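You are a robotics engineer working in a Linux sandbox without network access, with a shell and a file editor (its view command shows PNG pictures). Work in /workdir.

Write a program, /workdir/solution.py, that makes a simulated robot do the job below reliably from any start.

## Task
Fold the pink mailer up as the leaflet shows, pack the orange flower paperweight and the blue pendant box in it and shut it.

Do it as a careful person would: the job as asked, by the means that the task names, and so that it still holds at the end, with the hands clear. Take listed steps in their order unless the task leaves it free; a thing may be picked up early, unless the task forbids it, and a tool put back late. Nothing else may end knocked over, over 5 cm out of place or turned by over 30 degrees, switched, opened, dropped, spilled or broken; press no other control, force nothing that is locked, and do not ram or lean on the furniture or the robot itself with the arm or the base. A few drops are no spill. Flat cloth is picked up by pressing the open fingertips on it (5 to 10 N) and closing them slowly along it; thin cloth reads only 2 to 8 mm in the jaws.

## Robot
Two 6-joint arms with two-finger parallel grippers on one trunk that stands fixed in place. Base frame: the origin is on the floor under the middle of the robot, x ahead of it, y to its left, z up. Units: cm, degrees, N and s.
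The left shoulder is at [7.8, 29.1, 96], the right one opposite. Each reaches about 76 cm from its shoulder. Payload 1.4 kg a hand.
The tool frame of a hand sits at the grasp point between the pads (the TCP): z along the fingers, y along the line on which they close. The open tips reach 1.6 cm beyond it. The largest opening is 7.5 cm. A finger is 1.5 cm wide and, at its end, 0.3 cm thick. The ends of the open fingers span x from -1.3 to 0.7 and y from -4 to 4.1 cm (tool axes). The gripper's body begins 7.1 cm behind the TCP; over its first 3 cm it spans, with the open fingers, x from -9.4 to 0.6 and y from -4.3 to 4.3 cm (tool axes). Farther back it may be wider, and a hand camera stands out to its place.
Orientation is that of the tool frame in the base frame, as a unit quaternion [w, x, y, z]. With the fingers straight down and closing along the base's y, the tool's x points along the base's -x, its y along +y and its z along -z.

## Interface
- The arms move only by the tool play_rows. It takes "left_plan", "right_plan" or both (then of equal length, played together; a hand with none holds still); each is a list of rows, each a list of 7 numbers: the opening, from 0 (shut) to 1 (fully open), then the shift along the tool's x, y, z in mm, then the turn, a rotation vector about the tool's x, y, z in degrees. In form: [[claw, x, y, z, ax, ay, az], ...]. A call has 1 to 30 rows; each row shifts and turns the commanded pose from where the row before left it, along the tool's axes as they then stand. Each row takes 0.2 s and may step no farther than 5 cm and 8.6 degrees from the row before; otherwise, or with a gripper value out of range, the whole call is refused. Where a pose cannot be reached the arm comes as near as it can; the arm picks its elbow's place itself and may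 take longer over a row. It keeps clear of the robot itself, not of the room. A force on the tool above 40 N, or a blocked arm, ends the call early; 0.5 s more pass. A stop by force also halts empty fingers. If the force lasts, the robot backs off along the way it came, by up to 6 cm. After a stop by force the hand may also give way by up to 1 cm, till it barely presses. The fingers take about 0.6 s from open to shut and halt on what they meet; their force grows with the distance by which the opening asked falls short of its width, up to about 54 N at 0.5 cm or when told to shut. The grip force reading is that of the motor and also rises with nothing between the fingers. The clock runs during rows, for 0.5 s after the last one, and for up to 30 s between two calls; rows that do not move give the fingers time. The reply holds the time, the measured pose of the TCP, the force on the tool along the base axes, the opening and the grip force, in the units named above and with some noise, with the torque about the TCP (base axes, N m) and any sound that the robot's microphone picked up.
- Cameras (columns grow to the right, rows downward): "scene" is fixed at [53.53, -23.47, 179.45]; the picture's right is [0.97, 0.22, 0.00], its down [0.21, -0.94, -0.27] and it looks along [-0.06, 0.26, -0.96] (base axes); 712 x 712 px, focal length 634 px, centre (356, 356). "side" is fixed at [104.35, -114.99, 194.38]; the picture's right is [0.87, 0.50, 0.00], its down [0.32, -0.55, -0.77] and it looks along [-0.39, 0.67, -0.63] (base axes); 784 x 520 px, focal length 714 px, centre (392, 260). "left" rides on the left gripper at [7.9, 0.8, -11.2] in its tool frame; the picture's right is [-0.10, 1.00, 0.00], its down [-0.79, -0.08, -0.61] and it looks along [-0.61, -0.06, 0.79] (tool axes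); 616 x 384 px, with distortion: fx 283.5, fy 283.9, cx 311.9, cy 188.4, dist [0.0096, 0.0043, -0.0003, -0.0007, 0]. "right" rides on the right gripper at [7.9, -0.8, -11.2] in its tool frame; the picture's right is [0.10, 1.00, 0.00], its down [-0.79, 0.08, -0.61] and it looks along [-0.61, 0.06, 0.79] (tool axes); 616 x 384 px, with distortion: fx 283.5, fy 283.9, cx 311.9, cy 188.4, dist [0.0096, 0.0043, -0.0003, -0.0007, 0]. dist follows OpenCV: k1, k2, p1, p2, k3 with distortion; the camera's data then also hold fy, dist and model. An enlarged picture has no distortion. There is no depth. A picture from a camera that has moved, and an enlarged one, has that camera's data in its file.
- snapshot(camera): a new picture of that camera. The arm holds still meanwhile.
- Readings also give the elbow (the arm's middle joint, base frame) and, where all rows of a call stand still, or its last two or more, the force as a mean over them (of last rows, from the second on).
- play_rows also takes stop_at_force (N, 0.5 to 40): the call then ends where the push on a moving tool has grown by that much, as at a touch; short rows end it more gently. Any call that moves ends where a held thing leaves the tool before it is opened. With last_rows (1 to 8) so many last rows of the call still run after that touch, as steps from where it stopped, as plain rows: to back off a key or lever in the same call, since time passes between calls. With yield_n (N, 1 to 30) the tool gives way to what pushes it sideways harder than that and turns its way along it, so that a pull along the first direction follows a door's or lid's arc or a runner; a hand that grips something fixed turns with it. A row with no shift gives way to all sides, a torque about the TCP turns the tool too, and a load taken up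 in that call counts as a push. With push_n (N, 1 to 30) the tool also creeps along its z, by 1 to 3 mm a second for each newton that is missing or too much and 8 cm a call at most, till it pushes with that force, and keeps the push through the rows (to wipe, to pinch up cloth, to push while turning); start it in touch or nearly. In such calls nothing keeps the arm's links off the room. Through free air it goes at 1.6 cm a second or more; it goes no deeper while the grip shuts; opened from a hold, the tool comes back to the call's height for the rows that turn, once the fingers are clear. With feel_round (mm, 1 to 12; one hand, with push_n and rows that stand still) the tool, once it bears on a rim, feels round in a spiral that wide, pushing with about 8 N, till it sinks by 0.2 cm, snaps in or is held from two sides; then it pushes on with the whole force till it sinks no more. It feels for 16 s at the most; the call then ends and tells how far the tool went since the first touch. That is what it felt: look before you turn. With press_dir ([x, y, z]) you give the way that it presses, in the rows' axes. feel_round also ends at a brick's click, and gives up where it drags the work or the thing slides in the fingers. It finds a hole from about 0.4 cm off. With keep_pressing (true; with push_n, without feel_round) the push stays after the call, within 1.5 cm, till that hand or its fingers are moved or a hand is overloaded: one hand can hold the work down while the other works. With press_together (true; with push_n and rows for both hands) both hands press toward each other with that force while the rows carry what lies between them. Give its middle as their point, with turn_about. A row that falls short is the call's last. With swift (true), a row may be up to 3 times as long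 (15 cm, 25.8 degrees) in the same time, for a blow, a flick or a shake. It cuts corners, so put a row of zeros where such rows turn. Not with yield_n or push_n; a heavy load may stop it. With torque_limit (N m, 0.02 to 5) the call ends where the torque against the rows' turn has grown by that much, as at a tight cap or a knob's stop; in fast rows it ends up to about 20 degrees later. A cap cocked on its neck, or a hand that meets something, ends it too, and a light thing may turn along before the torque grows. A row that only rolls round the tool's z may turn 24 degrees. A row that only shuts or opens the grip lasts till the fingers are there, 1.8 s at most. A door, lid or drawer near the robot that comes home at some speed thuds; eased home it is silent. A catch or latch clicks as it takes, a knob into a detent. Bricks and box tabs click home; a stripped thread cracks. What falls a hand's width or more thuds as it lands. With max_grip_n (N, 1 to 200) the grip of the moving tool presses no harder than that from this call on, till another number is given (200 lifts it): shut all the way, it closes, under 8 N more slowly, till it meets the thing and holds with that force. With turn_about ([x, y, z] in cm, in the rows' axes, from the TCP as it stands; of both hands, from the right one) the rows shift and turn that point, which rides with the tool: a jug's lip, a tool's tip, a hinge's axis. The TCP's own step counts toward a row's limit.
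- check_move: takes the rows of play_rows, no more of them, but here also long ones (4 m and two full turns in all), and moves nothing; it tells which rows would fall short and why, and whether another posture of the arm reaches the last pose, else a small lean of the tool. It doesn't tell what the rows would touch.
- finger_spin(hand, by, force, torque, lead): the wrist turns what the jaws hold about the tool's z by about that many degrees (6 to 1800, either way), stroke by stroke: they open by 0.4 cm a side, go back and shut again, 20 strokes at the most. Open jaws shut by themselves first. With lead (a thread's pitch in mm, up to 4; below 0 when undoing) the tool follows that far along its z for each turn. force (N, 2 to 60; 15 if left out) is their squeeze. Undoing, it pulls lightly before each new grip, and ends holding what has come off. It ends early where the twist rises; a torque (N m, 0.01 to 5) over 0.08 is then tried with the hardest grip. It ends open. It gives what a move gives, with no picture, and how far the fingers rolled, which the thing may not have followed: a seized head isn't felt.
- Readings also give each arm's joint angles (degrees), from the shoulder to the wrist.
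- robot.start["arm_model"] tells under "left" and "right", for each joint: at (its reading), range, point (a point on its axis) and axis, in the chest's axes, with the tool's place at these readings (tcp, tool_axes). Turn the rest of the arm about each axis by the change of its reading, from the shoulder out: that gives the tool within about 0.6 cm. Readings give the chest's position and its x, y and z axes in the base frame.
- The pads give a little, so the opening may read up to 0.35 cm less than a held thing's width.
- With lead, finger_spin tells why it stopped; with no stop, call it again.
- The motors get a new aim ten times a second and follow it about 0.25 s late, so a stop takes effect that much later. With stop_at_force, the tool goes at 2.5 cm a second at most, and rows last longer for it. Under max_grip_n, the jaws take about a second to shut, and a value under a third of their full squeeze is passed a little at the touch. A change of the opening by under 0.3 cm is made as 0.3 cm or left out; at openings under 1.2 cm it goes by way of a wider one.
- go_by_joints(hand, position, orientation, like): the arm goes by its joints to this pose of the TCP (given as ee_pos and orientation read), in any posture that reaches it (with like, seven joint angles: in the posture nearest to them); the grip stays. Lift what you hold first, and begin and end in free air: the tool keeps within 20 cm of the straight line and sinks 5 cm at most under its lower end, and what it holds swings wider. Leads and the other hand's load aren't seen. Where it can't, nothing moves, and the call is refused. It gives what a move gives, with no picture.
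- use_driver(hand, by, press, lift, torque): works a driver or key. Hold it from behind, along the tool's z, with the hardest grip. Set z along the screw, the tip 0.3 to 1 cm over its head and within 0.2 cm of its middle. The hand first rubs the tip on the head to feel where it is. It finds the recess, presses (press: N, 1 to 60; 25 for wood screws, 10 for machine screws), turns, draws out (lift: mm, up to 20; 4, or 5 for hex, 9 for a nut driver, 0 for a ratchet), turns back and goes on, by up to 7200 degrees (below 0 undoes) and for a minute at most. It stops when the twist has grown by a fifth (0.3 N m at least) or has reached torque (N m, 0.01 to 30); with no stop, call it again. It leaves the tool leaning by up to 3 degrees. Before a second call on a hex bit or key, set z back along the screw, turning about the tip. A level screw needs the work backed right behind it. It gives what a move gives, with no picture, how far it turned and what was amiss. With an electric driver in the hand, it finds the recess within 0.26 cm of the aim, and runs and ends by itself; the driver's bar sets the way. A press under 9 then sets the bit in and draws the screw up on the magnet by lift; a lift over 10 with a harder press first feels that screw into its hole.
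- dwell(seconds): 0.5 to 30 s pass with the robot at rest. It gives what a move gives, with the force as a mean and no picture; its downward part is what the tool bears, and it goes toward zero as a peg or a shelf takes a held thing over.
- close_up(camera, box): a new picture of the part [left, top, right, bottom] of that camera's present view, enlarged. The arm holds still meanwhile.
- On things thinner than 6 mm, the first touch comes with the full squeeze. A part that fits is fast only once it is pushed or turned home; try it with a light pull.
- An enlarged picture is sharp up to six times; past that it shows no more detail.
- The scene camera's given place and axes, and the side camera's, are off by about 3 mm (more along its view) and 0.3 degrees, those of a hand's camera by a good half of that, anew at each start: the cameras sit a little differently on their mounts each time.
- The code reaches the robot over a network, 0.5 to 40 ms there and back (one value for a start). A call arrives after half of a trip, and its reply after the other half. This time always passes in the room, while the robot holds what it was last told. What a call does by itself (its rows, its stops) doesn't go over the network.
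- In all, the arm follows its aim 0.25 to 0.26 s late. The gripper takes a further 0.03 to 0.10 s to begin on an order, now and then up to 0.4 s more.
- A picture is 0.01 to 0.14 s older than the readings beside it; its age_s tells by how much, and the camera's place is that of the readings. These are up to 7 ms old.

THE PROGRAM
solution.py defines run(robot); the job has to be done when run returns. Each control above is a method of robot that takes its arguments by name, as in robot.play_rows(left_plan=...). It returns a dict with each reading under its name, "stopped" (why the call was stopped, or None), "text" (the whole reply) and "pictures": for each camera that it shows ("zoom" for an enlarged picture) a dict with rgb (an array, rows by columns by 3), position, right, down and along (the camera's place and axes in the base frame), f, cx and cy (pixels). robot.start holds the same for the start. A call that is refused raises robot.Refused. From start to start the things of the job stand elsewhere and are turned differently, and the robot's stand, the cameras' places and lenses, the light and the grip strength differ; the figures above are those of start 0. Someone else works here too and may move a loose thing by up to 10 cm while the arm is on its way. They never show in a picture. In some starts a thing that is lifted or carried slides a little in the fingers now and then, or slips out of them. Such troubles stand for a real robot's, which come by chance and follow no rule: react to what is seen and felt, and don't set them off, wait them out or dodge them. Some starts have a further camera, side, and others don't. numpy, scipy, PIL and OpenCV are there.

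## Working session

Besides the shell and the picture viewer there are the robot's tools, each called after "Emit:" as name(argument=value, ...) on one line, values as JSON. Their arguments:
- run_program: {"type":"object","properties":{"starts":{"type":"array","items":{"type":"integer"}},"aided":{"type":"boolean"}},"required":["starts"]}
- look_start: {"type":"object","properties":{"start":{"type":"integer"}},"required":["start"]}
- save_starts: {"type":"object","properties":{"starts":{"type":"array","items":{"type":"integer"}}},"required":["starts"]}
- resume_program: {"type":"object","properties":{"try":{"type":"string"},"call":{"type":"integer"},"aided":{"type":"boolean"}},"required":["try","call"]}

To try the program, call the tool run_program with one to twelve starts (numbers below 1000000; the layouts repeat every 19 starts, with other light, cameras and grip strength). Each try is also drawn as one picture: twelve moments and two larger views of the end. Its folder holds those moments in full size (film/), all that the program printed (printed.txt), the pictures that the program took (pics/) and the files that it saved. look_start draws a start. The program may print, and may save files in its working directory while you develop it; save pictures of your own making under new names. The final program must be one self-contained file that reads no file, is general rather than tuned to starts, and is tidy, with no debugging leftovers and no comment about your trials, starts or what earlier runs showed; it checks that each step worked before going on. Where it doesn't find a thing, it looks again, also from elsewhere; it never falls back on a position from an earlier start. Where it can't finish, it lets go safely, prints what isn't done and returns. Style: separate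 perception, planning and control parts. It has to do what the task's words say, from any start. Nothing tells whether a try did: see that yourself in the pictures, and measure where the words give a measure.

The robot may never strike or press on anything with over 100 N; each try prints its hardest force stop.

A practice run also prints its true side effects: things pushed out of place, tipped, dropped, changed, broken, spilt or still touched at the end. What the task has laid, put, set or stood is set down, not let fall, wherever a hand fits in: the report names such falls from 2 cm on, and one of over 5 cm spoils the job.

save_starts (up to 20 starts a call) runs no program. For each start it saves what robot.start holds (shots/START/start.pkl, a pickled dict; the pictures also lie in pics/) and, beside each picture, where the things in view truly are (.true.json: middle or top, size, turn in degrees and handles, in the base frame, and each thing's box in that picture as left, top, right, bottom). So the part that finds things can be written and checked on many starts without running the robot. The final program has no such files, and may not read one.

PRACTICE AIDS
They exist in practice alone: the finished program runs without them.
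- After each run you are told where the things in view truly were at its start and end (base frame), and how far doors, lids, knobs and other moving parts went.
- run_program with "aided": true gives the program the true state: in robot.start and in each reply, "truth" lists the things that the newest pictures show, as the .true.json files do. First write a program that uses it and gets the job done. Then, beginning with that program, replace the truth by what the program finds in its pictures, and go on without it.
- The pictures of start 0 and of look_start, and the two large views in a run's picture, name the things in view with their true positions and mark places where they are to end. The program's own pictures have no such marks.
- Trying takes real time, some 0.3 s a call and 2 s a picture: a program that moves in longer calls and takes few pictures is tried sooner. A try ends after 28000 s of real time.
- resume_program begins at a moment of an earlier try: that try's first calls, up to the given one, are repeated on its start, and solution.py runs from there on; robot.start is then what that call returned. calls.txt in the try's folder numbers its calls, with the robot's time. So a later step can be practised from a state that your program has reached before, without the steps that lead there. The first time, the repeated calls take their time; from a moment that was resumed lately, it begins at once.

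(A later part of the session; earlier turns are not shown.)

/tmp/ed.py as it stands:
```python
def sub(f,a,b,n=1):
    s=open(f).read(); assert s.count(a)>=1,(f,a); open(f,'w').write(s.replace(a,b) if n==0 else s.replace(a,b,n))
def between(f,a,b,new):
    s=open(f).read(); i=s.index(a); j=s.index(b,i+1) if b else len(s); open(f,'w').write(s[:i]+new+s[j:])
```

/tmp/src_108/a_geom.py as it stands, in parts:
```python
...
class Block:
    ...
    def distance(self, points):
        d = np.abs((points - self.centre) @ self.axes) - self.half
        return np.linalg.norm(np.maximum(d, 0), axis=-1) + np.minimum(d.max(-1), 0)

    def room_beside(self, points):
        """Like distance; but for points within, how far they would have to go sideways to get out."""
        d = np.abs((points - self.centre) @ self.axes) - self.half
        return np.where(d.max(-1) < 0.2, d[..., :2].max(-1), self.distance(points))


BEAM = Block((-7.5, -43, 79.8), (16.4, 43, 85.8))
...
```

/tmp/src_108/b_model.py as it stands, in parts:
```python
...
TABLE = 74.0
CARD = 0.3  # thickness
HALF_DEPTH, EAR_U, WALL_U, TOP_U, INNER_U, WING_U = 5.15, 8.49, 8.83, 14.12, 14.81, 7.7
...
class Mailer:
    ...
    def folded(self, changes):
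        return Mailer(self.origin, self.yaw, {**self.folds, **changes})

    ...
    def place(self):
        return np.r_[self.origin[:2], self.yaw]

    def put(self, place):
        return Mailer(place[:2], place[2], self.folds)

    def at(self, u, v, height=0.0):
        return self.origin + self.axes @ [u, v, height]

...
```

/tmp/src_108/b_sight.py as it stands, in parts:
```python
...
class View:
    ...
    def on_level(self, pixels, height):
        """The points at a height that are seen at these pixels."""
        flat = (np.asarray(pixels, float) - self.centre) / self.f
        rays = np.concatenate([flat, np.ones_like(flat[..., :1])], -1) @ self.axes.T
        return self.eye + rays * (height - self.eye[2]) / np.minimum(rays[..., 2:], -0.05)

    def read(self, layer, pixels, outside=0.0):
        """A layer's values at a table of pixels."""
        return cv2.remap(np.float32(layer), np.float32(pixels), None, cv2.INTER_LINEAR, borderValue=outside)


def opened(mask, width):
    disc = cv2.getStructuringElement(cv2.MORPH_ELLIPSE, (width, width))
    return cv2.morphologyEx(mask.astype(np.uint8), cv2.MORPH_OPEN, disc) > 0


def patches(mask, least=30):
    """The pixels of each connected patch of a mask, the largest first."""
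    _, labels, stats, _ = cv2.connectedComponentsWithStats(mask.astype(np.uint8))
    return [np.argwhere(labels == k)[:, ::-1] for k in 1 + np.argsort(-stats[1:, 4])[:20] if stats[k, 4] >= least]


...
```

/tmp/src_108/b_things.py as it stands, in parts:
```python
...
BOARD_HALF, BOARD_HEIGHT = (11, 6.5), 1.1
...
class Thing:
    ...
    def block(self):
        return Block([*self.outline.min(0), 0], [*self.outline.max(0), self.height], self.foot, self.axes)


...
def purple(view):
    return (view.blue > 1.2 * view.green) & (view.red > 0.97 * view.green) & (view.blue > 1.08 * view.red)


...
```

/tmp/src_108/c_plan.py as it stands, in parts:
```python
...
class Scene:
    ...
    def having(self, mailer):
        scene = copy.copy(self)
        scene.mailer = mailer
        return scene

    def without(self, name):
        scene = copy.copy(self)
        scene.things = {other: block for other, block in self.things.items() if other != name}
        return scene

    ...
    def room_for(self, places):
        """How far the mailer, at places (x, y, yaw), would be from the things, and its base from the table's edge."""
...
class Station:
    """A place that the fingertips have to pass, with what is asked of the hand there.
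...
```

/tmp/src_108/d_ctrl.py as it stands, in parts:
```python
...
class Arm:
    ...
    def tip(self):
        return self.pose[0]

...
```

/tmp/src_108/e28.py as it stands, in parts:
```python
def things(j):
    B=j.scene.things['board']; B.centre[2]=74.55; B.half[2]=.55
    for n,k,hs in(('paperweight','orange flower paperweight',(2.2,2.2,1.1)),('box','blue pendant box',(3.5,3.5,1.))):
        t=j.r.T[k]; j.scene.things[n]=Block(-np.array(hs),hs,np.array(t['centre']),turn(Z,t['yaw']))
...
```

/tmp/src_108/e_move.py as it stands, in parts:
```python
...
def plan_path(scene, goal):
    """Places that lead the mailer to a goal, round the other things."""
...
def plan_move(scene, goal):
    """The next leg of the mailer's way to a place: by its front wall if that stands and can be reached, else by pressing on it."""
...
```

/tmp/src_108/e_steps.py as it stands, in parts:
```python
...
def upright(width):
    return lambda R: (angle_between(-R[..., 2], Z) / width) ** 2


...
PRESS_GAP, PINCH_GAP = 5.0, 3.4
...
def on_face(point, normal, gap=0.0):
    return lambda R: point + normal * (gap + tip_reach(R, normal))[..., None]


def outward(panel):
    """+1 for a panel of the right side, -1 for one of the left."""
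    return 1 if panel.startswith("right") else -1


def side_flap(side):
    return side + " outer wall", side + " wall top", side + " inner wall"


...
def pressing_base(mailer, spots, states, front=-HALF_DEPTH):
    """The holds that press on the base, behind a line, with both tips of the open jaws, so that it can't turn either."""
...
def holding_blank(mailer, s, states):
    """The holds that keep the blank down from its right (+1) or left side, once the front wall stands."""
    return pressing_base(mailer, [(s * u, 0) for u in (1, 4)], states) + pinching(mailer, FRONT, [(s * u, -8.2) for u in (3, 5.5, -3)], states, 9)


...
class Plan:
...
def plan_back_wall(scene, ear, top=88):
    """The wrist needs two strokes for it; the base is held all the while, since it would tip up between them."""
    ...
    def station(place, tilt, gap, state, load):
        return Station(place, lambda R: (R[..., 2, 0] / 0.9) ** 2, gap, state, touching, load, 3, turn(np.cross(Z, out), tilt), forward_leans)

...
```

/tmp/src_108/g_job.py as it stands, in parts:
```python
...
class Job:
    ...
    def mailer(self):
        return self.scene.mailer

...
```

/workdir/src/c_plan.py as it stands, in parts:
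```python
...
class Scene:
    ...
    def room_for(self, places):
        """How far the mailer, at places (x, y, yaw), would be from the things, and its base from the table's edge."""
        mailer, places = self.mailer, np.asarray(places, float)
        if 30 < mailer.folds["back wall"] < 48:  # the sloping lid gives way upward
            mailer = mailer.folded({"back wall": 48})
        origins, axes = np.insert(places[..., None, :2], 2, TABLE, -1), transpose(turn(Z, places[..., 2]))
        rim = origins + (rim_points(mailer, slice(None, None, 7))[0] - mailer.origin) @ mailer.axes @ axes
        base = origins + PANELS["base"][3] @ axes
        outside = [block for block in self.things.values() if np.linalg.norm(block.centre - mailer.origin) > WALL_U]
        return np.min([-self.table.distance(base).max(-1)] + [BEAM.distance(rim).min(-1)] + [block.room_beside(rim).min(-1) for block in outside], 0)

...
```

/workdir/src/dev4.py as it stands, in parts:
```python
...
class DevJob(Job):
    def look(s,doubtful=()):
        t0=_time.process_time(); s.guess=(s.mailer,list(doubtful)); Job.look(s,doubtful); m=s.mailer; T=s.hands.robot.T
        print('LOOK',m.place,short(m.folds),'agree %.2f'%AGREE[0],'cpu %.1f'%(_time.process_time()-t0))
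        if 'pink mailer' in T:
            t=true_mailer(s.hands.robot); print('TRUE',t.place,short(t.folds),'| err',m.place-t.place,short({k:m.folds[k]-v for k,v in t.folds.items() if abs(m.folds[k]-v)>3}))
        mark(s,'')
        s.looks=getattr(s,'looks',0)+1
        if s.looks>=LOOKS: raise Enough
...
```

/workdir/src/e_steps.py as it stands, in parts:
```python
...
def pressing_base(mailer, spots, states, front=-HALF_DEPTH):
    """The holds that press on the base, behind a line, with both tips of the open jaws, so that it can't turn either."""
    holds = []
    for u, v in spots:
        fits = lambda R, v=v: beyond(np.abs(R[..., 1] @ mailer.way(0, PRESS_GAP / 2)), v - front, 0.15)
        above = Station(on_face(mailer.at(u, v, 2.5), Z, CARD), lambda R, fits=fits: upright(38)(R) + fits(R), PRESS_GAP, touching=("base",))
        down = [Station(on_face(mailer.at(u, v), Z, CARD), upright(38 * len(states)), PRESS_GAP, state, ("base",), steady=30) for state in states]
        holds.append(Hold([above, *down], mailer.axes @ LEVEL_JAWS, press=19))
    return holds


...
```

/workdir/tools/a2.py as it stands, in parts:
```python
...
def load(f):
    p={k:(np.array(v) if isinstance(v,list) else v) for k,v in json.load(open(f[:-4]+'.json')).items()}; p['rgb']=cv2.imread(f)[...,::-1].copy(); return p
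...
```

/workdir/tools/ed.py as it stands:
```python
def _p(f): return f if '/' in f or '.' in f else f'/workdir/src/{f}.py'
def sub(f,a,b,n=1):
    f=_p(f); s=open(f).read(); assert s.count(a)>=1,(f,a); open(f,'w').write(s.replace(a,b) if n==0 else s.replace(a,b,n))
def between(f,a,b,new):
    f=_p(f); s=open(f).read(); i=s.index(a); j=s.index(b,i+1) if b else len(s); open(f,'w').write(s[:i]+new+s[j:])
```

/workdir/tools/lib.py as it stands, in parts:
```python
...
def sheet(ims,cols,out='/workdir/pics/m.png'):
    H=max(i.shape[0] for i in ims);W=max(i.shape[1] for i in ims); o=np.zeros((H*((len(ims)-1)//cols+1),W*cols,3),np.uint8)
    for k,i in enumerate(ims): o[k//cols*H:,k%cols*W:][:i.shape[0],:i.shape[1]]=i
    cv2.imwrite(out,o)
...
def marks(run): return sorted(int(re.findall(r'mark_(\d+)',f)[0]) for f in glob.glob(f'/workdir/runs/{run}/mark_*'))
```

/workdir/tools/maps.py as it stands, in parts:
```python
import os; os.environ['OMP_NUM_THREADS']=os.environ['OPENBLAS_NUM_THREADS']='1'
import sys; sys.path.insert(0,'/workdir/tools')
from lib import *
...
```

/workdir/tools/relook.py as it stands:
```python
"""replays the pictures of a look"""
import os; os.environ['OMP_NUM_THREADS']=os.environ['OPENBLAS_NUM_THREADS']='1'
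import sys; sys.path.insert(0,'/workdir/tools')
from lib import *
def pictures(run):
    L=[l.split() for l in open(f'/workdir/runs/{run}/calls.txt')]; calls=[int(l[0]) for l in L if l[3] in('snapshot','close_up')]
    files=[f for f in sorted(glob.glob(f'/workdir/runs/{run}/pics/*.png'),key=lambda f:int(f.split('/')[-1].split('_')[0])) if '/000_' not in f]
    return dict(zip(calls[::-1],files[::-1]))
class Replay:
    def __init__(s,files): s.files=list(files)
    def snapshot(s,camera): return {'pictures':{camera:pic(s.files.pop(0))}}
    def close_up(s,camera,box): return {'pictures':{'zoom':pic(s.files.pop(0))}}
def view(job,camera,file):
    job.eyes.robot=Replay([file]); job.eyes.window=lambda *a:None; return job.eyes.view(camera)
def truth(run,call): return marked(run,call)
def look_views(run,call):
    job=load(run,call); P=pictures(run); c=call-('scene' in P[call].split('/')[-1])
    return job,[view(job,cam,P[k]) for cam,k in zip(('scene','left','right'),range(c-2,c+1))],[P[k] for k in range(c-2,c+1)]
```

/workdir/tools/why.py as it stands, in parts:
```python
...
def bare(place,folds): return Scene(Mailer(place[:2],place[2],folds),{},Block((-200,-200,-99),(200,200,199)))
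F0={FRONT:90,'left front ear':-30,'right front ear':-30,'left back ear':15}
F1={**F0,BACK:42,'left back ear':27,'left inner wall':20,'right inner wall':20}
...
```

```bash
cd /workdir; python3 tools/log.py 108_start129 149 157 lr | cut -c1-260; ./py 500 <<'EOF'
from why import *
from relook import pictures
run='108_start129'
job=load(run,149); sc=job.scene
print(sc.mailer.place,{k:(b.centre.round(1),b.half.round(1),np.degrees(np.arctan2(b.axes[1,0],b.axes[0,0])).round()) for k,b in sc.things.items() if k=='board'})
goal=np.array([28.57,16.21,-93.29])
path=plan_path(sc,goal); print(np.c_[path,sc.room_for(path)][::2].round(1))
p=plan_move(sc,goal); print(p.cost,p.end)
for a,b in zip(p.poses,p.hold_poses): print(a.tip.round(1),(-a.R[:,2]).round(2),b.tip.round(1),(-b.R[:,2]).round(2),b.R[:,0].round(2), sc.things['board'].distance(b.tip).round(1))
P=pictures(run); fs=[P[c] for c in sorted(P) if 140<c<=159 and 'scene' in P[c]]; print(fs)
sheet([cv2.resize(cv2.imread(f)[100:500,100:560],None,fx=2,fy=2) for f in fs],2)
EOF
grep -n "def room_beside" -A12 src/*.py | head -30; sed -n '/^def about_back_crease/,/^def plan_ear/p' src/e_steps.py
```

```text
150 drag>travel
151 approach>travel
153 drag>move_both |L -11.0,4.2,3.3 lag -0.2,-0.1,0.2 ld 0,0,0 f -0,1,3 g 0.00/39 |R 15.5,-6.7,3.0 lag -0.5,-0.2,0.4 ld 0,0,0 f -1,0,3 g 0.00/40
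154 rest>travel
155 rest>travel
[ 26.44  16.7  -56.77] {'board': (array([ 41.7, -12.6,  74.6]), array([11. ,  6.5,  0.6]), np.float64(150.0))}
[[ 26.4  16.7 -56.8   0.5]
 [ 26.2  16.9 -61.7   0.7]
 [ 26.   17.1 -66.6   0.8]
 [ 25.8  17.4 -71.5   1. ]
 [ 25.5  17.6 -76.4   1.3]
 [ 26.   16.9 -80.8   1.4]
 [ 26.4  16.1 -85.2   1.8]
 [ 26.8  15.4 -89.5   2.2]
 [ 27.2  14.7 -93.9   2.7]
 [ 27.5  15.1 -93.7   2.2]
 [ 27.9  15.5 -93.6   1.7]
 [ 28.2  15.8 -93.4   1.2]
 [ 28.6  16.2 -93.3   0.7]]
8.603147656334247 [ 25.84  17.06 -79.55]
[20.1 26.3 77. ] [ 0.4  -0.08  0.91] [35.8  2.5 76.9] [-0.03 -0.14  0.99] [-0.45 -0.88 -0.13] 4.4
[20.1 26.3 74.5] [ 0.4  -0.08  0.91] [35.8  2.5 74.4] [-0.03 -0.14  0.99] [-0.45 -0.88 -0.13] 4.0
[20.9 27.2 74.5] [ 0.4  -0.08  0.91] [34.   1.9 74.4] [-0.03 -0.14  0.99] [-0.45 -0.88 -0.13] 3.6
[21.7 27.9 74.5] [ 0.4  -0.08  0.91] [32.2  1.4 74.4] [-0.03 -0.14  0.99] [-0.45 -0.88 -0.13] 4.3
[22.5 28.5 74.5] [ 0.4  -0.08  0.91] [30.3  1.1 74.4] [-0.03 -0.14  0.99] [-0.45 -0.88 -0.13] 5.7
[23.8 28.4 74.5] [ 0.4  -0.08  0.91] [28.9  0.3 74.4] [-0.03 -0.14  0.99] [-0.45 -0.88 -0.13] 6.5
['/workdir/runs/108_start129/pics/176_scene.png', '/workdir/runs/108_start129/pics/187_scene.png']
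src/a_geom.py:195:    def room_beside(self, points):
src/a_geom.py-196-        """Like distance; but for points within, how far they would have to go sideways to get out."""
src/a_geom.py-197-        d = np.abs((points - self.centre) @ self.axes) - self.half
src/a_geom.py-198-        return np.where(d.max(-1) < 0.2, d[..., :2].max(-1), self.distance(points))
src/a_geom.py-199-
src/a_geom.py-200-
src/a_geom.py-201-BEAM = Block((-7.5, -43, 79.8), (16.4, 43, 85.8))
src/a_geom.py-202-MAST = Block((-7, -5, 85), (3, 5, 160))
src/a_geom.py-203-LEFT_SHOULDER = Block((1, 25.5, 85), (11.5, 34.5, 101))
def about_back_crease(mailer, angle):
    return turn(mailer.way(1, 0), angle - mailer.folds[BACK])


def ear_stroke(mailer, ear, top):
    """Stations at which the open jaws slide onto an ear that is a little raised, and turn the back wall up by it."""
    s, slant = outward(ear), 48
    held, wall = mailer.folded({ear: slant}), mailer.frames()[BACK][1]
    gap = np.clip((4.73 * sin(min(mailer.folds[ear], slant)) + 0.8) / cos(slant), 2.6, 4.5)
    depth = (0.2 + gap / 2 * cos(slant)) / sin(slant)
    grip = lambda state: state.on(ear, s * (EAR_U + depth), 7.4)
    normal, touching, out = held.facing(ear), (ear, BACK), wall @ [s, 0, 0]
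    attitudes = swung(with_jaws(normal, -held.frames()[ear][1] @ [s, 0, 0]), normal, range(-50, 51, 5))
    stations = [Station(grip(held) + shift, whichever, gap, state, touching, steady=steady, attitudes=attitudes)
                for shift, state, steady in ((4.3 * out + 2.5 * wall[:, 2], mailer, 0), (3.9 * out, mailer, 50), (0, held, 50))]
    for angle in fold_angles(mailer.folds[BACK], top, 16)[1:]:
        state = held.folded({BACK: angle})
        stations.append(Station(grip(state), upright(120), CARD, state, touching, -3 * Z, 50, about_back_crease(mailer, angle), attitudes))
    return stations


def plan_back_wall(scene, ear, top=88):
    """The wrist needs two strokes for it; the base is held all the while, since it would tip up between them."""
    states = [scene.mailer] + [scene.mailer.folded({BACK: 21, ear: 26})] * int(scene.mailer.folds[BACK] < 14)
    strokes = [ear_stroke(state, ear, angle) for state, angle in zip(states, (52, top)[-len(states):])]
    stations = sum(strokes, [])
    holds = holding_blank(scene.mailer, -outward(ear), [station.mailer for station in stations[::3] + stations[-1:]])
    plan = plan_with_help(scene, ear.split()[0], stations, holds)
    plan.strokes = list(zip(states, (plan.poses[:len(strokes[0])], plan.poses[len(strokes[0]):])))
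    plan.cost += 3 * (88 - top)
    return cheapest([plan, plan_back_wall(scene, ear, top - 8)]) if plan.cost > FAIR and plan.hold and top == 88 else plan


def plan_ear(scene, ear, top):
```

View /workdir/pics/m.png

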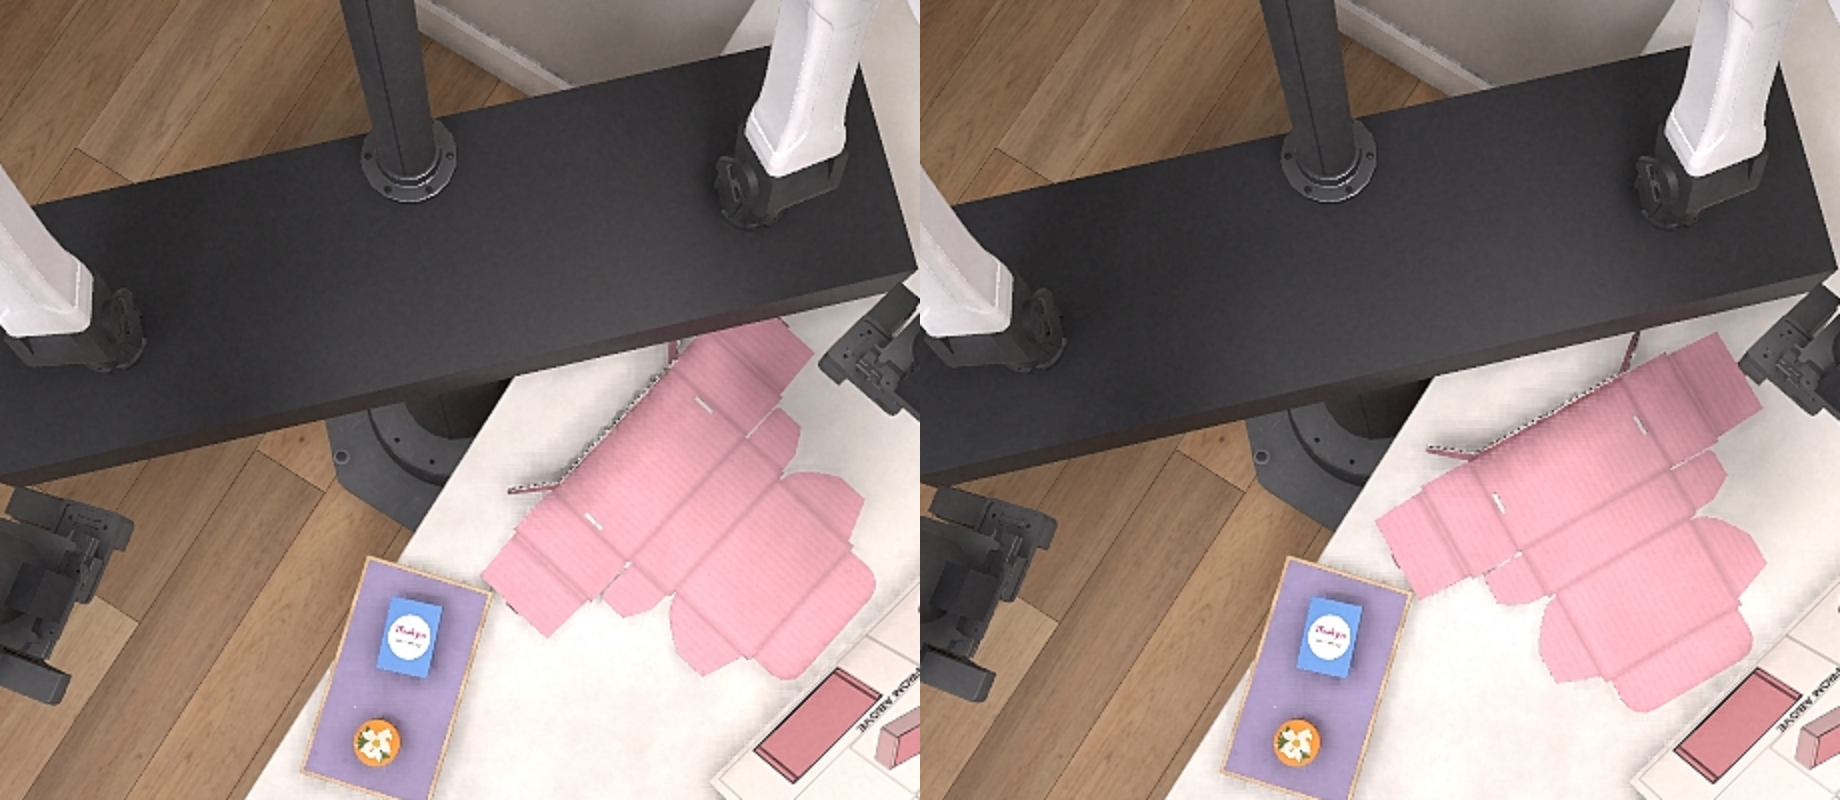

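```bash
cd /workdir; python3 tools/log.py 108_start129 123 146 l | cut -c1-200; ./py 500 <<'EOF'
from why import *
from relook import pictures
run='108_start129'
goal=np.array([28.57,16.21,-93.29])
for mk in (123,135):
    job=load(run,mk); sc=job.scene
    print(sc.mailer.place,{k:(b.centre.round(1),b.half.round(1),np.degrees(np.arctan2(b.axes[1,0],b.axes[0,0])).round(1)) for k,b in sc.things.items() if k=='board'})
    path=plan_path(sc,goal); print(np.c_[path,sc.room_for(path),sc.without('leaflet').room_for(path),sc.without('board').room_for(path)][:16].round(1))
    p=plan_move(sc,goal); print(p.cost,p.end)
    for a in p.poses: print(a.tip.round(1),(-a.R[:,2]).round(2))
P=pictures(run); fs=[P[c] for c in sorted(P) if 120<c<=136 and 'scene' in P[c]]; print(fs)
sheet([cv2.resize(cv2.imread(f)[150:600,100:660],None,fx=1.6,fy=1.6) for f in fs],2)
EOF
```

```text
124 approach>travel
126 shift>enter |L 2.9,-4.8,3.3 lag 0.1,-0.1,-0.0 ld 0,0,0 f -2,0,-2 g 3.44/0
127 pinch>set_jaws |L 2.8,-4.9,3.1 lag 0.2,-0.0,0.1 ld 0,0,0 f -0,-2,-2 g 0.28/24
128 shift |L -3.1,-5.1,3.2 lag -0.1,-0.4,0.1 ld 0,0,0 f -6,1,1 g 0.28/24
129 shift>let_go |L -3.3,-5.2,3.1 lag 0.1,-0.3,0.2 ld 0,0,0 f -6,1,2 g 3.36/0
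130 shift>let_go |L -2.8,-4.9,7.5 lag -0.3,-0.2,0.3 ld 0,0,0 f 0,1,3 g 3.36/0
131 rest>travel
136 approach>travel
138 enter>trim |L 2.8,-4.8,7.6 lag 0.2,0.2,0.1 ld 0,0,0 f 7,-0,-0 g 3.44/0
139 shift>enter |L 2.7,-4.9,3.2 lag 0.3,-0.0,0.1 ld 0,0,0 f -2,-0,-3 g 3.44/0
140 enter>trim |L 2.9,-5.0,3.2 lag 0.1,0.0,0.1 ld 0,0,0 f 6,-1,-1 g 3.44/0
141 pinch>set_jaws |L 2.9,-5.0,3.2 lag 0.1,0.0,0.1 ld 0,0,0 f 6,-1,-2 g 0.28/24
142 shift |L -0.3,-5.1,3.2 lag 0.0,-0.0,0.1 ld 0,0,0 f -5,2,1 g 0.28/24
143 shift>let_go |L -0.3,-5.1,3.2 lag 0.0,-0.1,0.1 ld 0,0,0 f -6,2,2 g 3.36/0
144 shift>let_go |L 0.2,-5.0,7.5 lag -0.3,0.1,0.3 ld 0,0,0 f 1,1,3 g 3.36/0
145 rest>travel
[ 30.85  13.78 -17.23] {'board': (array([ 46.4, -10.9,  74.6]), array([11. ,  6.5,  0.6]), np.float64(129.4))}
[[ 30.9  13.8 -17.2   1.5   2.1   1.5]
 [ 29.9  14.1 -20.8   1.4   1.4   1.4]
 [ 29.   14.4 -24.3   0.7   0.7   1.2]
 [ 28.1  14.6 -27.8   0.5   0.5   0.8]
 [ 27.2  14.9 -31.4   0.6   0.6   0.6]
 [ 26.3  15.2 -34.9   0.6   0.6   0.6]
 [ 25.4  15.5 -38.4   0.4   0.4   0.4]
 [ 24.5  15.8 -42.    0.4   0.4   0.4]
 [ 23.5  16.1 -45.5   0.4   0.4   0.4]
 [ 24.   16.  -51.5   0.4   0.4   0.4]
 [ 24.5  16.  -57.6   0.4   0.4   0.4]
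 [ 25.   15.9 -63.6   0.6   0.6   0.6]
 [ 25.5  15.9 -69.6   0.8   0.8   0.8]
 [ 26.   15.8 -75.7   1.2   1.2   1.2]
 [ 26.5  15.8 -81.7   1.7   1.9   1.7]
 [ 27.   15.7 -87.7   1.7   2.7   1.7]]
0.3059396575802696 [ 26.43  15.18 -34.34]
[32.4  8.7 81.8] [0.19 0.04 0.98]
[32.3  8.3 77.3] [0.19 0.04 0.98]
[30.8  8.5 77.3] [0.2  0.02 0.98]
[29.2  8.8 77.3] [0.2  0.01 0.98]
[27.7  9.1 77.3] [ 0.2  -0.01  0.98]
[26.2  9.5 77.3] [ 0.2  -0.02  0.98]
[ 26.76  15.65 -32.28] {'board': (array([ 44.2, -11. ,  74.6]), array([11. ,  6.5,  0.6]), np.float64(136.3))}
[[ 26.8  15.6 -32.3   0.1   0.1   0.6]
 [ 26.6  15.9 -39.    0.4   0.4   0.6]
 [ 26.5  16.2 -45.8   0.6   0.6   0.6]
 [ 26.4  16.5 -52.5   0.6   0.6   0.6]
 [ 26.3  16.7 -59.3   0.6   0.6   0.6]
 [ 26.2  17.  -66.1   0.9   0.9   0.9]
 [ 26.   17.3 -72.8   0.9   1.3   0.9]
 [ 25.9  17.5 -79.6   1.2   1.3   1.2]
 [ 25.8  17.8 -86.3   1.6   1.9   1.6]
 [ 25.9  17.7 -87.8   1.7   2.3   1.7]
 [ 26.1  17.5 -89.3   1.7   2.7   1.7]
 [ 26.2  17.4 -90.8   1.8   2.5   1.8]
 [ 26.4  17.3 -92.3   1.9   2.4   1.9]
 [ 26.5  17.2 -93.8   2.1   2.3   2.1]
 [ 26.7  17.  -95.4   2.2   2.3   2.2]
 [ 26.8  16.9 -96.9   1.8   1.8   2.2]]
0.2736637542816683 [ 26.31  16.64 -57.12]
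[26.8 10.1 81.8] [ 0.18 -0.04  0.98]
[26.7  9.9 77.3] [ 0.18 -0.04  0.98]
[25.9 10.2 77.3] [ 0.18 -0.06  0.98]
[25.2 10.5 77.3] [ 0.17 -0.08  0.98]
[24.5 10.9 77.3] [ 0.16 -0.09  0.98]
[23.8 11.4 77.3] [ 0.15 -0.11  0.98]
['/workdir/runs/108_start129/pics/148_scene.png', '/workdir/runs/108_start129/pics/161_scene.png']
```

View /workdir/pics/m.png

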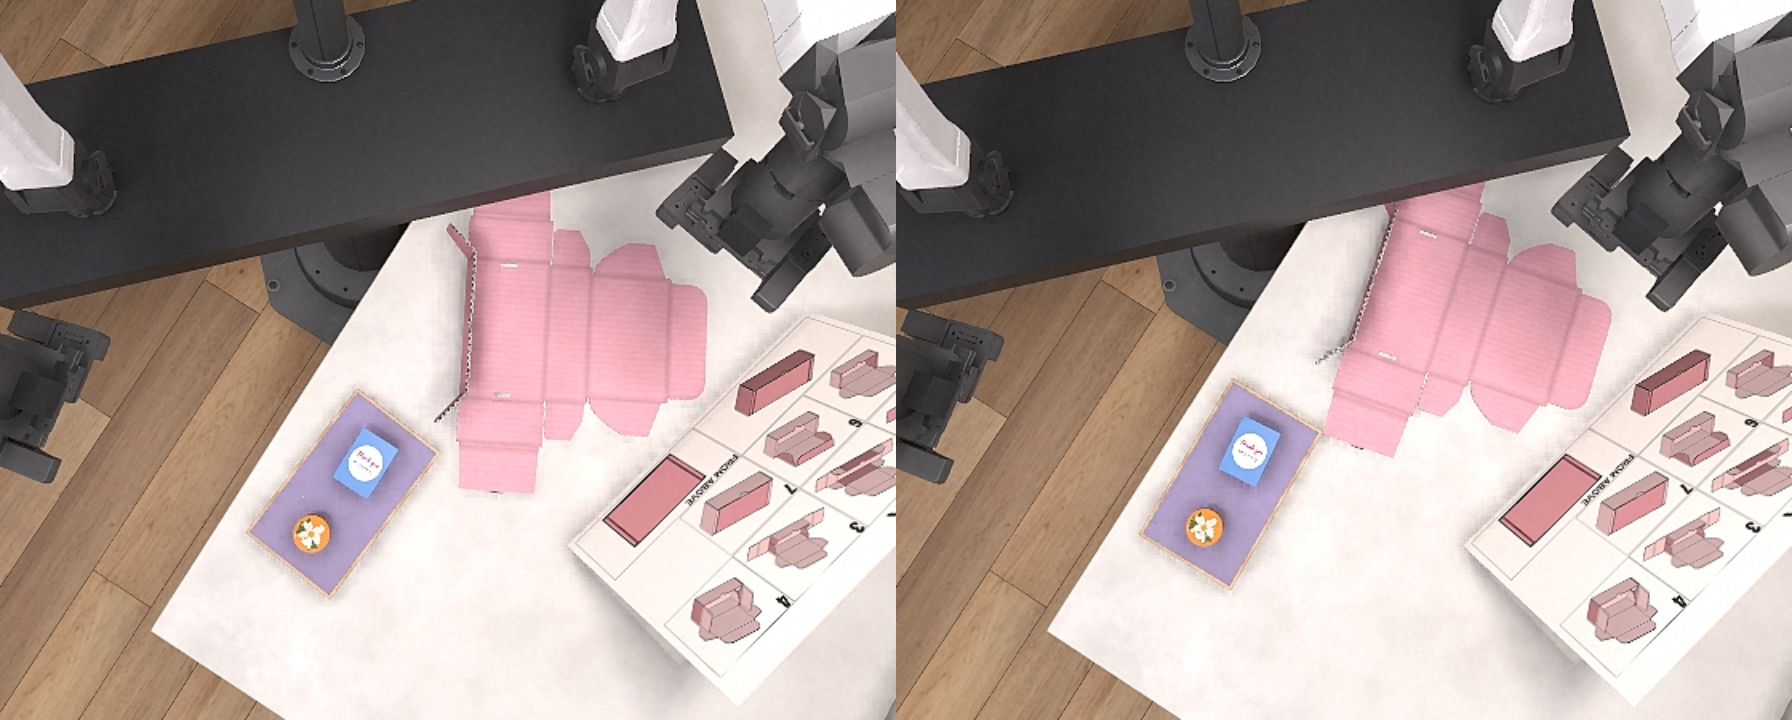

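```bash
cd /workdir; ./py <<'EOF'
from ed import *
sub('c_plan','''        return np.min([-self.table.distance(base).max(-1)] + [BEAM.distance(rim).min(-1)] + [block.room_beside(rim).min(-1) for block in outside], 0)''',
'''        from_beam = np.where(rim[..., 2] < BEAM.centre[2] - BEAM.half[2] - 0.2, np.inf, BEAM.distance(rim))
        return np.min([-self.table.distance(base).max(-1), from_beam.min(-1)] + [block.room_beside(rim).min(-1) for block in outside], 0)''')
EOF
cat > /tmp/land.py <<'EOF'
import sys; sys.path.insert(0,'/workdir/tools')
from why import *
run='108_start129'; ear=sys.argv[1]+' back ear'
if sys.argv[1]=='left':
    for mk in (58,73,88,123): print(mk,load(run,mk).scene.things['board'].centre.round(1))
    goal=np.array([28.57,16.21,-93.29])
    for mk in (123,135):
        sc=load(run,mk).scene
        path=plan_path(sc,goal); print(np.c_[path,sc.room_for(path),sc.without('leaflet').room_for(path),sc.without('board').room_for(path)][:20:2].round(1))
sc=load(run,123).scene; sc=sc.having(sc.mailer.folded({ear:16}))
for yaw in range(-62,-143,-8):
    row=[]
    for y in (8,11,14,17,20,23):
        xs=np.arange(20,45,.25); P=np.c_[xs,np.full(len(xs),y),np.full(len(xs),yaw)]; ok=sc.room_for(P)>0.4
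        if not ok.any(): row.append('    -    '); continue
        p=P[ok][-1]
        if p[0]<24: row.append('%4.1f:  - '%p[0]); continue
        row.append('%4.1f:%4.0f'%(p[0],plan_back_wall(sc.having(sc.mailer.put(p)),ear).cost))
    print(ear,yaw,*row,flush=True)
EOF
(OMP_NUM_THREADS=1 python3 /tmp/land.py left > /tmp/l1.txt &  OMP_NUM_THREADS=1 python3 /tmp/land.py right > /tmp/l2.txt; wait); cat /tmp/l1.txt /tmp/l2.txt
```

```text
58 [ 46.4 -10.9  74.6]
73 [ 46.4 -10.9  74.6]
88 [ 46.4 -10.9  74.6]
123 [ 46.4 -10.9  74.6]
[[ 30.9  13.8 -17.2   1.5   2.8   1.5]
 [ 29.9  14.3 -18.4   1.7   2.7   1.7]
 [ 29.   14.8 -19.6   2.    2.7   2. ]
 [ 28.1  15.4 -20.8   2.3   2.4   2.3]
 [ 27.2  15.9 -22.    2.6   2.7   2.6]
 [ 26.4  15.6 -35.5   1.8   2.1   1.8]
 [ 25.5  15.3 -48.9   2.3   2.5   2.3]
 [ 24.7  15.  -62.3   2.6   2.6   3.3]
 [ 23.8  14.7 -75.7   3.5   3.5   4.2]
 [ 25.   15.1 -80.1   3.2   3.5   3.2]]
[[ 26.8  15.6 -32.3   0.1   0.1   1.7]
 [ 25.8  16.2 -41.6   1.1   1.1   1.6]
 [ 24.9  16.7 -50.8   2.1   2.3   2.1]
 [ 24.   17.3 -60.1   2.9   3.1   2.9]
 [ 23.1  17.8 -69.4   3.1   4.7   3.1]
 [ 23.8  17.5 -74.    2.7   4.4   2.7]
 [ 24.6  17.2 -78.7   2.4   4.2   2.4]
 [ 25.4  16.9 -83.4   2.2   4.2   2.2]
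 [ 26.2  16.5 -88.    2.    4.1   2. ]
 [ 26.8  16.5 -89.3   1.7   3.7   1.7]]
left back ear -62     -     23.0:  -  26.8: 979 27.0: 978 25.2:1660 23.5:  - 
left back ear -70 24.5: 929 23.5:  -  27.0: 899 26.8: 920 25.0:1605 23.2:  - 
left back ear -78     -     25.5: 850 28.0: 727 27.0: 780 25.2:1501 23.5:  - 
left back ear -86     -     23.0:  -  29.2: 462 27.5: 546 25.8: 652 24.0: 667
left back ear -94     -         -     25.2: 499 28.5:  50 26.8: 435 25.0: 479
left back ear -102     -         -     24.5: 221 30.0:  63 28.2:  92 26.5:  99
left back ear -110     -         -     20.0:  -  28.0:  97 30.2: 479 28.5: 549
left back ear -118     -         -         -     22.5:  -  31.8: 744 30.0: 828
left back ear -126     -         -         -     22.0:  -  25.8: 567 29.8:1023
left back ear -134     -         -         -     22.2:  -  26.0: 712 29.5:1269
left back ear -142     -         -         -     22.5:  -  26.2: 763 29.2:1333
right back ear -62     -     23.0:  -  26.8:  60 27.0: 123 25.2: 148 23.5:  - 
right back ear -70 24.5: 422 23.5:  -  27.0: 126 26.8: 135 25.0: 173 23.2:  - 
right back ear -78     -     25.5: 133 28.0: 189 27.0: 113 25.2: 120 23.5:  - 
right back ear -86     -     23.0:  -  29.2: 112 27.5: 182 25.8: 434 24.0: 478
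right back ear -94     -         -     25.2: 571 28.5: 451 26.8: 498 25.0: 571
right back ear -102     -         -     24.5: 722 30.0: 478 28.2: 552 26.5: 612
right back ear -110     -         -     20.0:  -  28.0: 687 30.2: 559 28.5: 640
right back ear -118     -         -         -     22.5:  -  31.8: 615 30.0: 678
right back ear -126     -         -         -     22.0:  -  25.8: 877 29.8: 773
right back ear -134     -         -         -     22.2:  -  26.0: 900 29.5: 869
right back ear -142     -         -         -     22.5:  -  26.2: 954 29.2: 899
```

```bash
cd /workdir; sed -n '/^def find_board/,/^def find_l/p' src/b_things.py; grep -n "pressing_base\|holding_blank" src/e_*.py; ./py <<'EOF'
from ed import *
sub('e_steps','''        above = Station(on_face(mailer.at(u, v, 2.5), Z, CARD), lambda R, fits=fits: upright(38)(R) + fits(R), PRESS_GAP, touching=("base",))
        down = [Station(on_face(mailer.at(u, v), Z, CARD), upright(38 * len(states)), PRESS_GAP, state, ("base",), steady=30) for state in states]''',
'''        touching = ("base", *side_flap("right" if u > 0 else "left") * (abs(u) > WALL_U))
        above = Station(on_face(mailer.at(u, v, 2.5), Z, CARD), lambda R, fits=fits: upright(38)(R) + fits(R), PRESS_GAP, touching=touching)
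        down = [Station(on_face(mailer.at(u, v), Z, CARD), upright(38 * len(states)), PRESS_GAP, state, touching, steady=30) for state in states]''')
sub('e_steps','''    """The holds that press on the base, behind a line, with both tips of the open jaws, so that it can't turn either."""''',
'''    """The holds that press on the base or a flat side flap, behind a line, with both tips of the open jaws, so that it can't turn either."""''')
sub('e_steps','''    holds = holding_blank(scene.mailer, -outward(ear), [station.mailer for station in stations[::3] + stations[-1:]])
''','''    s, passed = -outward(ear), [station.mailer for station in stations[::3] + stations[-1:]]
    holds = holding_blank(scene.mailer, s, passed) + pressing_base(scene.mailer, [(s * 11.5, -1)], passed)
''')
EOF
sed -i 's/^if sys.argv\[1\]==.left.:/if 0:/; s/range(-62,-143,-8)/(range(-86,-119,-8) if sys.argv[1]=="left" else range(-22,-95,-8))/; s/(8,11,14,17,20,23)/(11,13,15,17,19)/' /tmp/land.py
(OMP_NUM_THREADS=1 python3 /tmp/land.py left > /tmp/l1.txt &  OMP_NUM_THREADS=1 python3 /tmp/land.py right > /tmp/l2.txt; wait); cat /tmp/l1.txt /tmp/l2.txt
```

```text
def find_board(view, known=None):
    """The board that the items are offered on; the known one if what shows of it still fits that."""
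    for pixels in patches(opened(purple(view), 3))[:1]:
        felt = view.on_level(pixels, TABLE + BOARD_HEIGHT)
        middle, (length, width), yaw = cv2.minAreaRect(np.float32(felt[:, :2]))
        if min(length, width) > 9 and not (known and known.block().distance(felt).max() < 0.6):
            return Thing("board", (*middle, TABLE), yaw + 90 * (width > length))
    return known


def find_item(view, name, level, tray):
    """The paperweight or the box, or None; level gives the height of what carries a thing at a place, tray the tray's rim."""
    red, green, blue = view.red, view.green, view.blue
    if name == WEIGHT:
        colours = [(red > (1 + 1.9 * tint) * green) & (green > (1 + tint) * blue) & (red > least) for tint, least in ((0.15, 0.45), (0.06, 0.45), (0.15, 0.22))]
    else:
        colours = [(blue > (1 + 2.5 * tint) * red) & (green > (1 + tint) * red) & (blue > least) for tint, least in ((0.1, 0.25), (0.035, 0.25), (0.1, 0.13))]
    width = max(3, 2 * round(0.25 * view.f / (view.eye[2] - TABLE)) + 1)
    backdrop = np.zeros(red.shape, np.uint8)
    for pixels in patches(opened(purple(view), 3))[:1] + [np.int32(view.project(tray))] * bool(view.depth(tray).min() > 2):
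        cv2.fillConvexPoly(backdrop, cv2.convexHull(pixels), 1)
    pale = (cv2.erode(backdrop, np.ones((3, 3))) > 0) & (green > 0.88 * blue) & (green > 0.86 * red) & (green > 0.8)  # print or glare
    fits = []
    for colour in colours:
        for pixels in patches(cv2.morphologyEx(np.uint8(opened(colour, 3) | opened(colour | pale, width)), cv2.MORPH_CLOSE, np.ones((5, 5))))[:8]:
            if colours[1][pixels[:, 1], pixels[:, 0]].mean() > 0.12:
                fits.append(fit_thing(view, name, cv2.convexHull(pixels)[:, 0], level(view.on_level(pixels.mean(0), TABLE + 2))))
    thing, miss = min(fits, key=lambda fit: fit[1], default=(None, 9))
    return thing if miss < 0.3 else None


def find_leaflet(view, mailer):
src/e_steps.py:103:def pressing_base(mailer, spots, states, front=-HALF_DEPTH):
src/e_steps.py:127:def holding_blank(mailer, s, states):
src/e_steps.py:129:    return pressing_base(mailer, [(s * u, 0) for u in (1, 4)], states) + pinching(mailer, FRONT, [(s * u, -8.2) for u in (3, 5.5, -3)], states, 9)
src/e_steps.py:246:        holds = pressing_base(mailer, [(s * a, 2.8) for a in (-0.5, 1.5, 3.5)], [mailer, mailer.folded({FRONT: top})], front=0.9)
src/e_steps.py:277:    holds = holding_blank(scene.mailer, -outward(ear), [station.mailer for station in stations[::3] + stations[-1:]])
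src/e_steps.py:290:        holds = holding_blank(mailer, -s, [mailer])
left back ear -86 23.0:  -  28.8: 486 28.8: 489 27.5: 546 26.2: 614
left back ear -94     -     24.0: 568 28.8:  46 28.5:  48 27.2: 137
left back ear -102     -     23.2:  -  25.5:  69 30.0:  63 28.8:  73
left back ear -110     -         -     21.2:  -  28.0:  97 30.2: 452
left back ear -118     -         -     20.0:  -  22.5:  -  30.8: 657
right back ear -22 24.2: 535 31.2: 895 30.2: 850 29.0: 775 28.0: 729
right back ear -30 23.5:  -  26.0: 490 28.2: 588 27.8: 492 26.5: 451
right back ear -38 23.2:  -  25.8: 452 28.0: 470 26.8: 427 25.8: 247
right back ear -46 23.5:  -  25.8: 423 27.8: 423 26.5: 214 25.5: 211
right back ear -54 23.2:  -  25.8: 174 27.8: 149 26.8: 159 25.5: 204
right back ear -62 23.0:  -  25.5: 147 28.0:  61 27.0: 123 25.8: 140
right back ear -70 23.5:  -  26.0: 178 27.8:  40 26.8: 118 25.5: 145
right back ear -78 25.5:  54 27.0: 121 28.2:  91 27.0:  28 25.8:  30
right back ear -86 23.0:  -  28.8:  42 28.8:  33 27.5:  83 26.2: 418
right back ear -94     -     24.0: 621 28.8: 448 28.5: 451 27.2: 477
```

```bash
cd /workdir; ./py 500 <<'EOF'
from relook import *
for run in sorted(glob.glob('/workdir/runs/108_start*')):
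    run=os.path.basename(run); P=pictures(run); mk=marks(run)[0]; job=load(run,mk)
    n,T,_=pickle.loads(zlib.decompress(open(f'/workdir/runs/{run}/mark_{mk}.pkl','rb').read()))
    off=job.mailer.place[:2]-T['pink mailer']['centre'][:2]; t=np.array(T['purple gift board']['centre'][:2])+off
    out=[]
    for c in [c for c in sorted(P) if 'scene' in P[c].split('/')[-1]][:5]:
        v=view(job,'scene',P[c])
        for pixels in patches(opened(purple(v), 3))[:1]:
            felt = v.on_level(pixels, TABLE + BOARD_HEIGHT)
            middle, size, yaw = cv2.minAreaRect(np.float32(felt[:, :2]))
            out.append('%.1fx%.1f e%.1f'%(max(size),min(size),np.linalg.norm(middle-t)))
    print(run,'used e%.1f |'%np.linalg.norm(job.board.foot[:2]-t),' | '.join(out))
EOF
```

```text
108_start114 used e0.1 | 20.7x11.8 e0.2 | 20.8x11.8 e0.2 | 20.8x11.8 e0.2 | 20.7x11.8 e0.2 | 20.8x11.8 e0.3
108_start118 used e0.6 | 20.7x11.8 e0.2 | 20.7x11.8 e0.2 | 20.7x11.8 e0.2 | 20.7x11.8 e0.2 | 20.7x11.8 e0.2
108_start120 used e1.3 | 20.6x11.7 e0.2 | 20.6x11.7 e0.2 | 20.6x11.7 e0.2 | 20.6x11.7 e0.2 | 20.6x11.7 e0.2
108_start122 used e0.6 | 20.8x11.9 e0.2 | 20.8x11.9 e0.2 | 20.8x11.9 e0.2 | 20.8x11.9 e0.2 | 20.8x11.9 e0.2
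108_start124 used e0.7 | 20.7x11.8 e0.2 | 20.7x11.8 e0.2 | 20.7x11.8 e0.2 | 20.7x11.8 e0.2 | 20.7x11.8 e0.2
108_start125 used e0.1 | 20.7x11.8 e0.3 | 20.7x11.8 e0.3 | 20.7x11.8 e0.3 | 20.7x11.8 e0.3 | 20.7x11.8 e0.3
108_start126 used e0.2 | 20.7x11.8 e0.1 | 20.7x11.8 e0.1 | 20.7x11.8 e0.1 | 20.7x11.8 e0.1 | 20.7x11.8 e0.1
108_start127 used e1.0 | 20.6x11.7 e0.2 | 20.6x11.7 e0.2 | 20.6x11.7 e0.2 | 20.6x11.7 e0.2 | 20.6x11.7 e0.2
108_start128 used e0.5 | 20.8x11.9 e0.2 | 20.8x11.9 e0.2 | 20.8x11.9 e0.2 | 20.8x11.9 e0.2 | 20.8x11.9 e0.2
108_start129 used e0.8 | 20.6x11.6 e0.2 | 20.6x11.6 e0.2 | 20.6x11.6 e0.2 | 20.6x11.6 e0.2 | 20.6x11.7 e0.2Traceback (most recent call last):
  File "/tmp/scr/py_5475.py", line 5, in <module>
    off=job.mailer.place[:2]-T['pink mailer']['centre'][:2]; t=np.array(T['purple gift board']['centre'][:2])+off
                                                                        ~^^^^^^^^^^^^^^^^^^^^^
KeyError: 'purple gift board'
```

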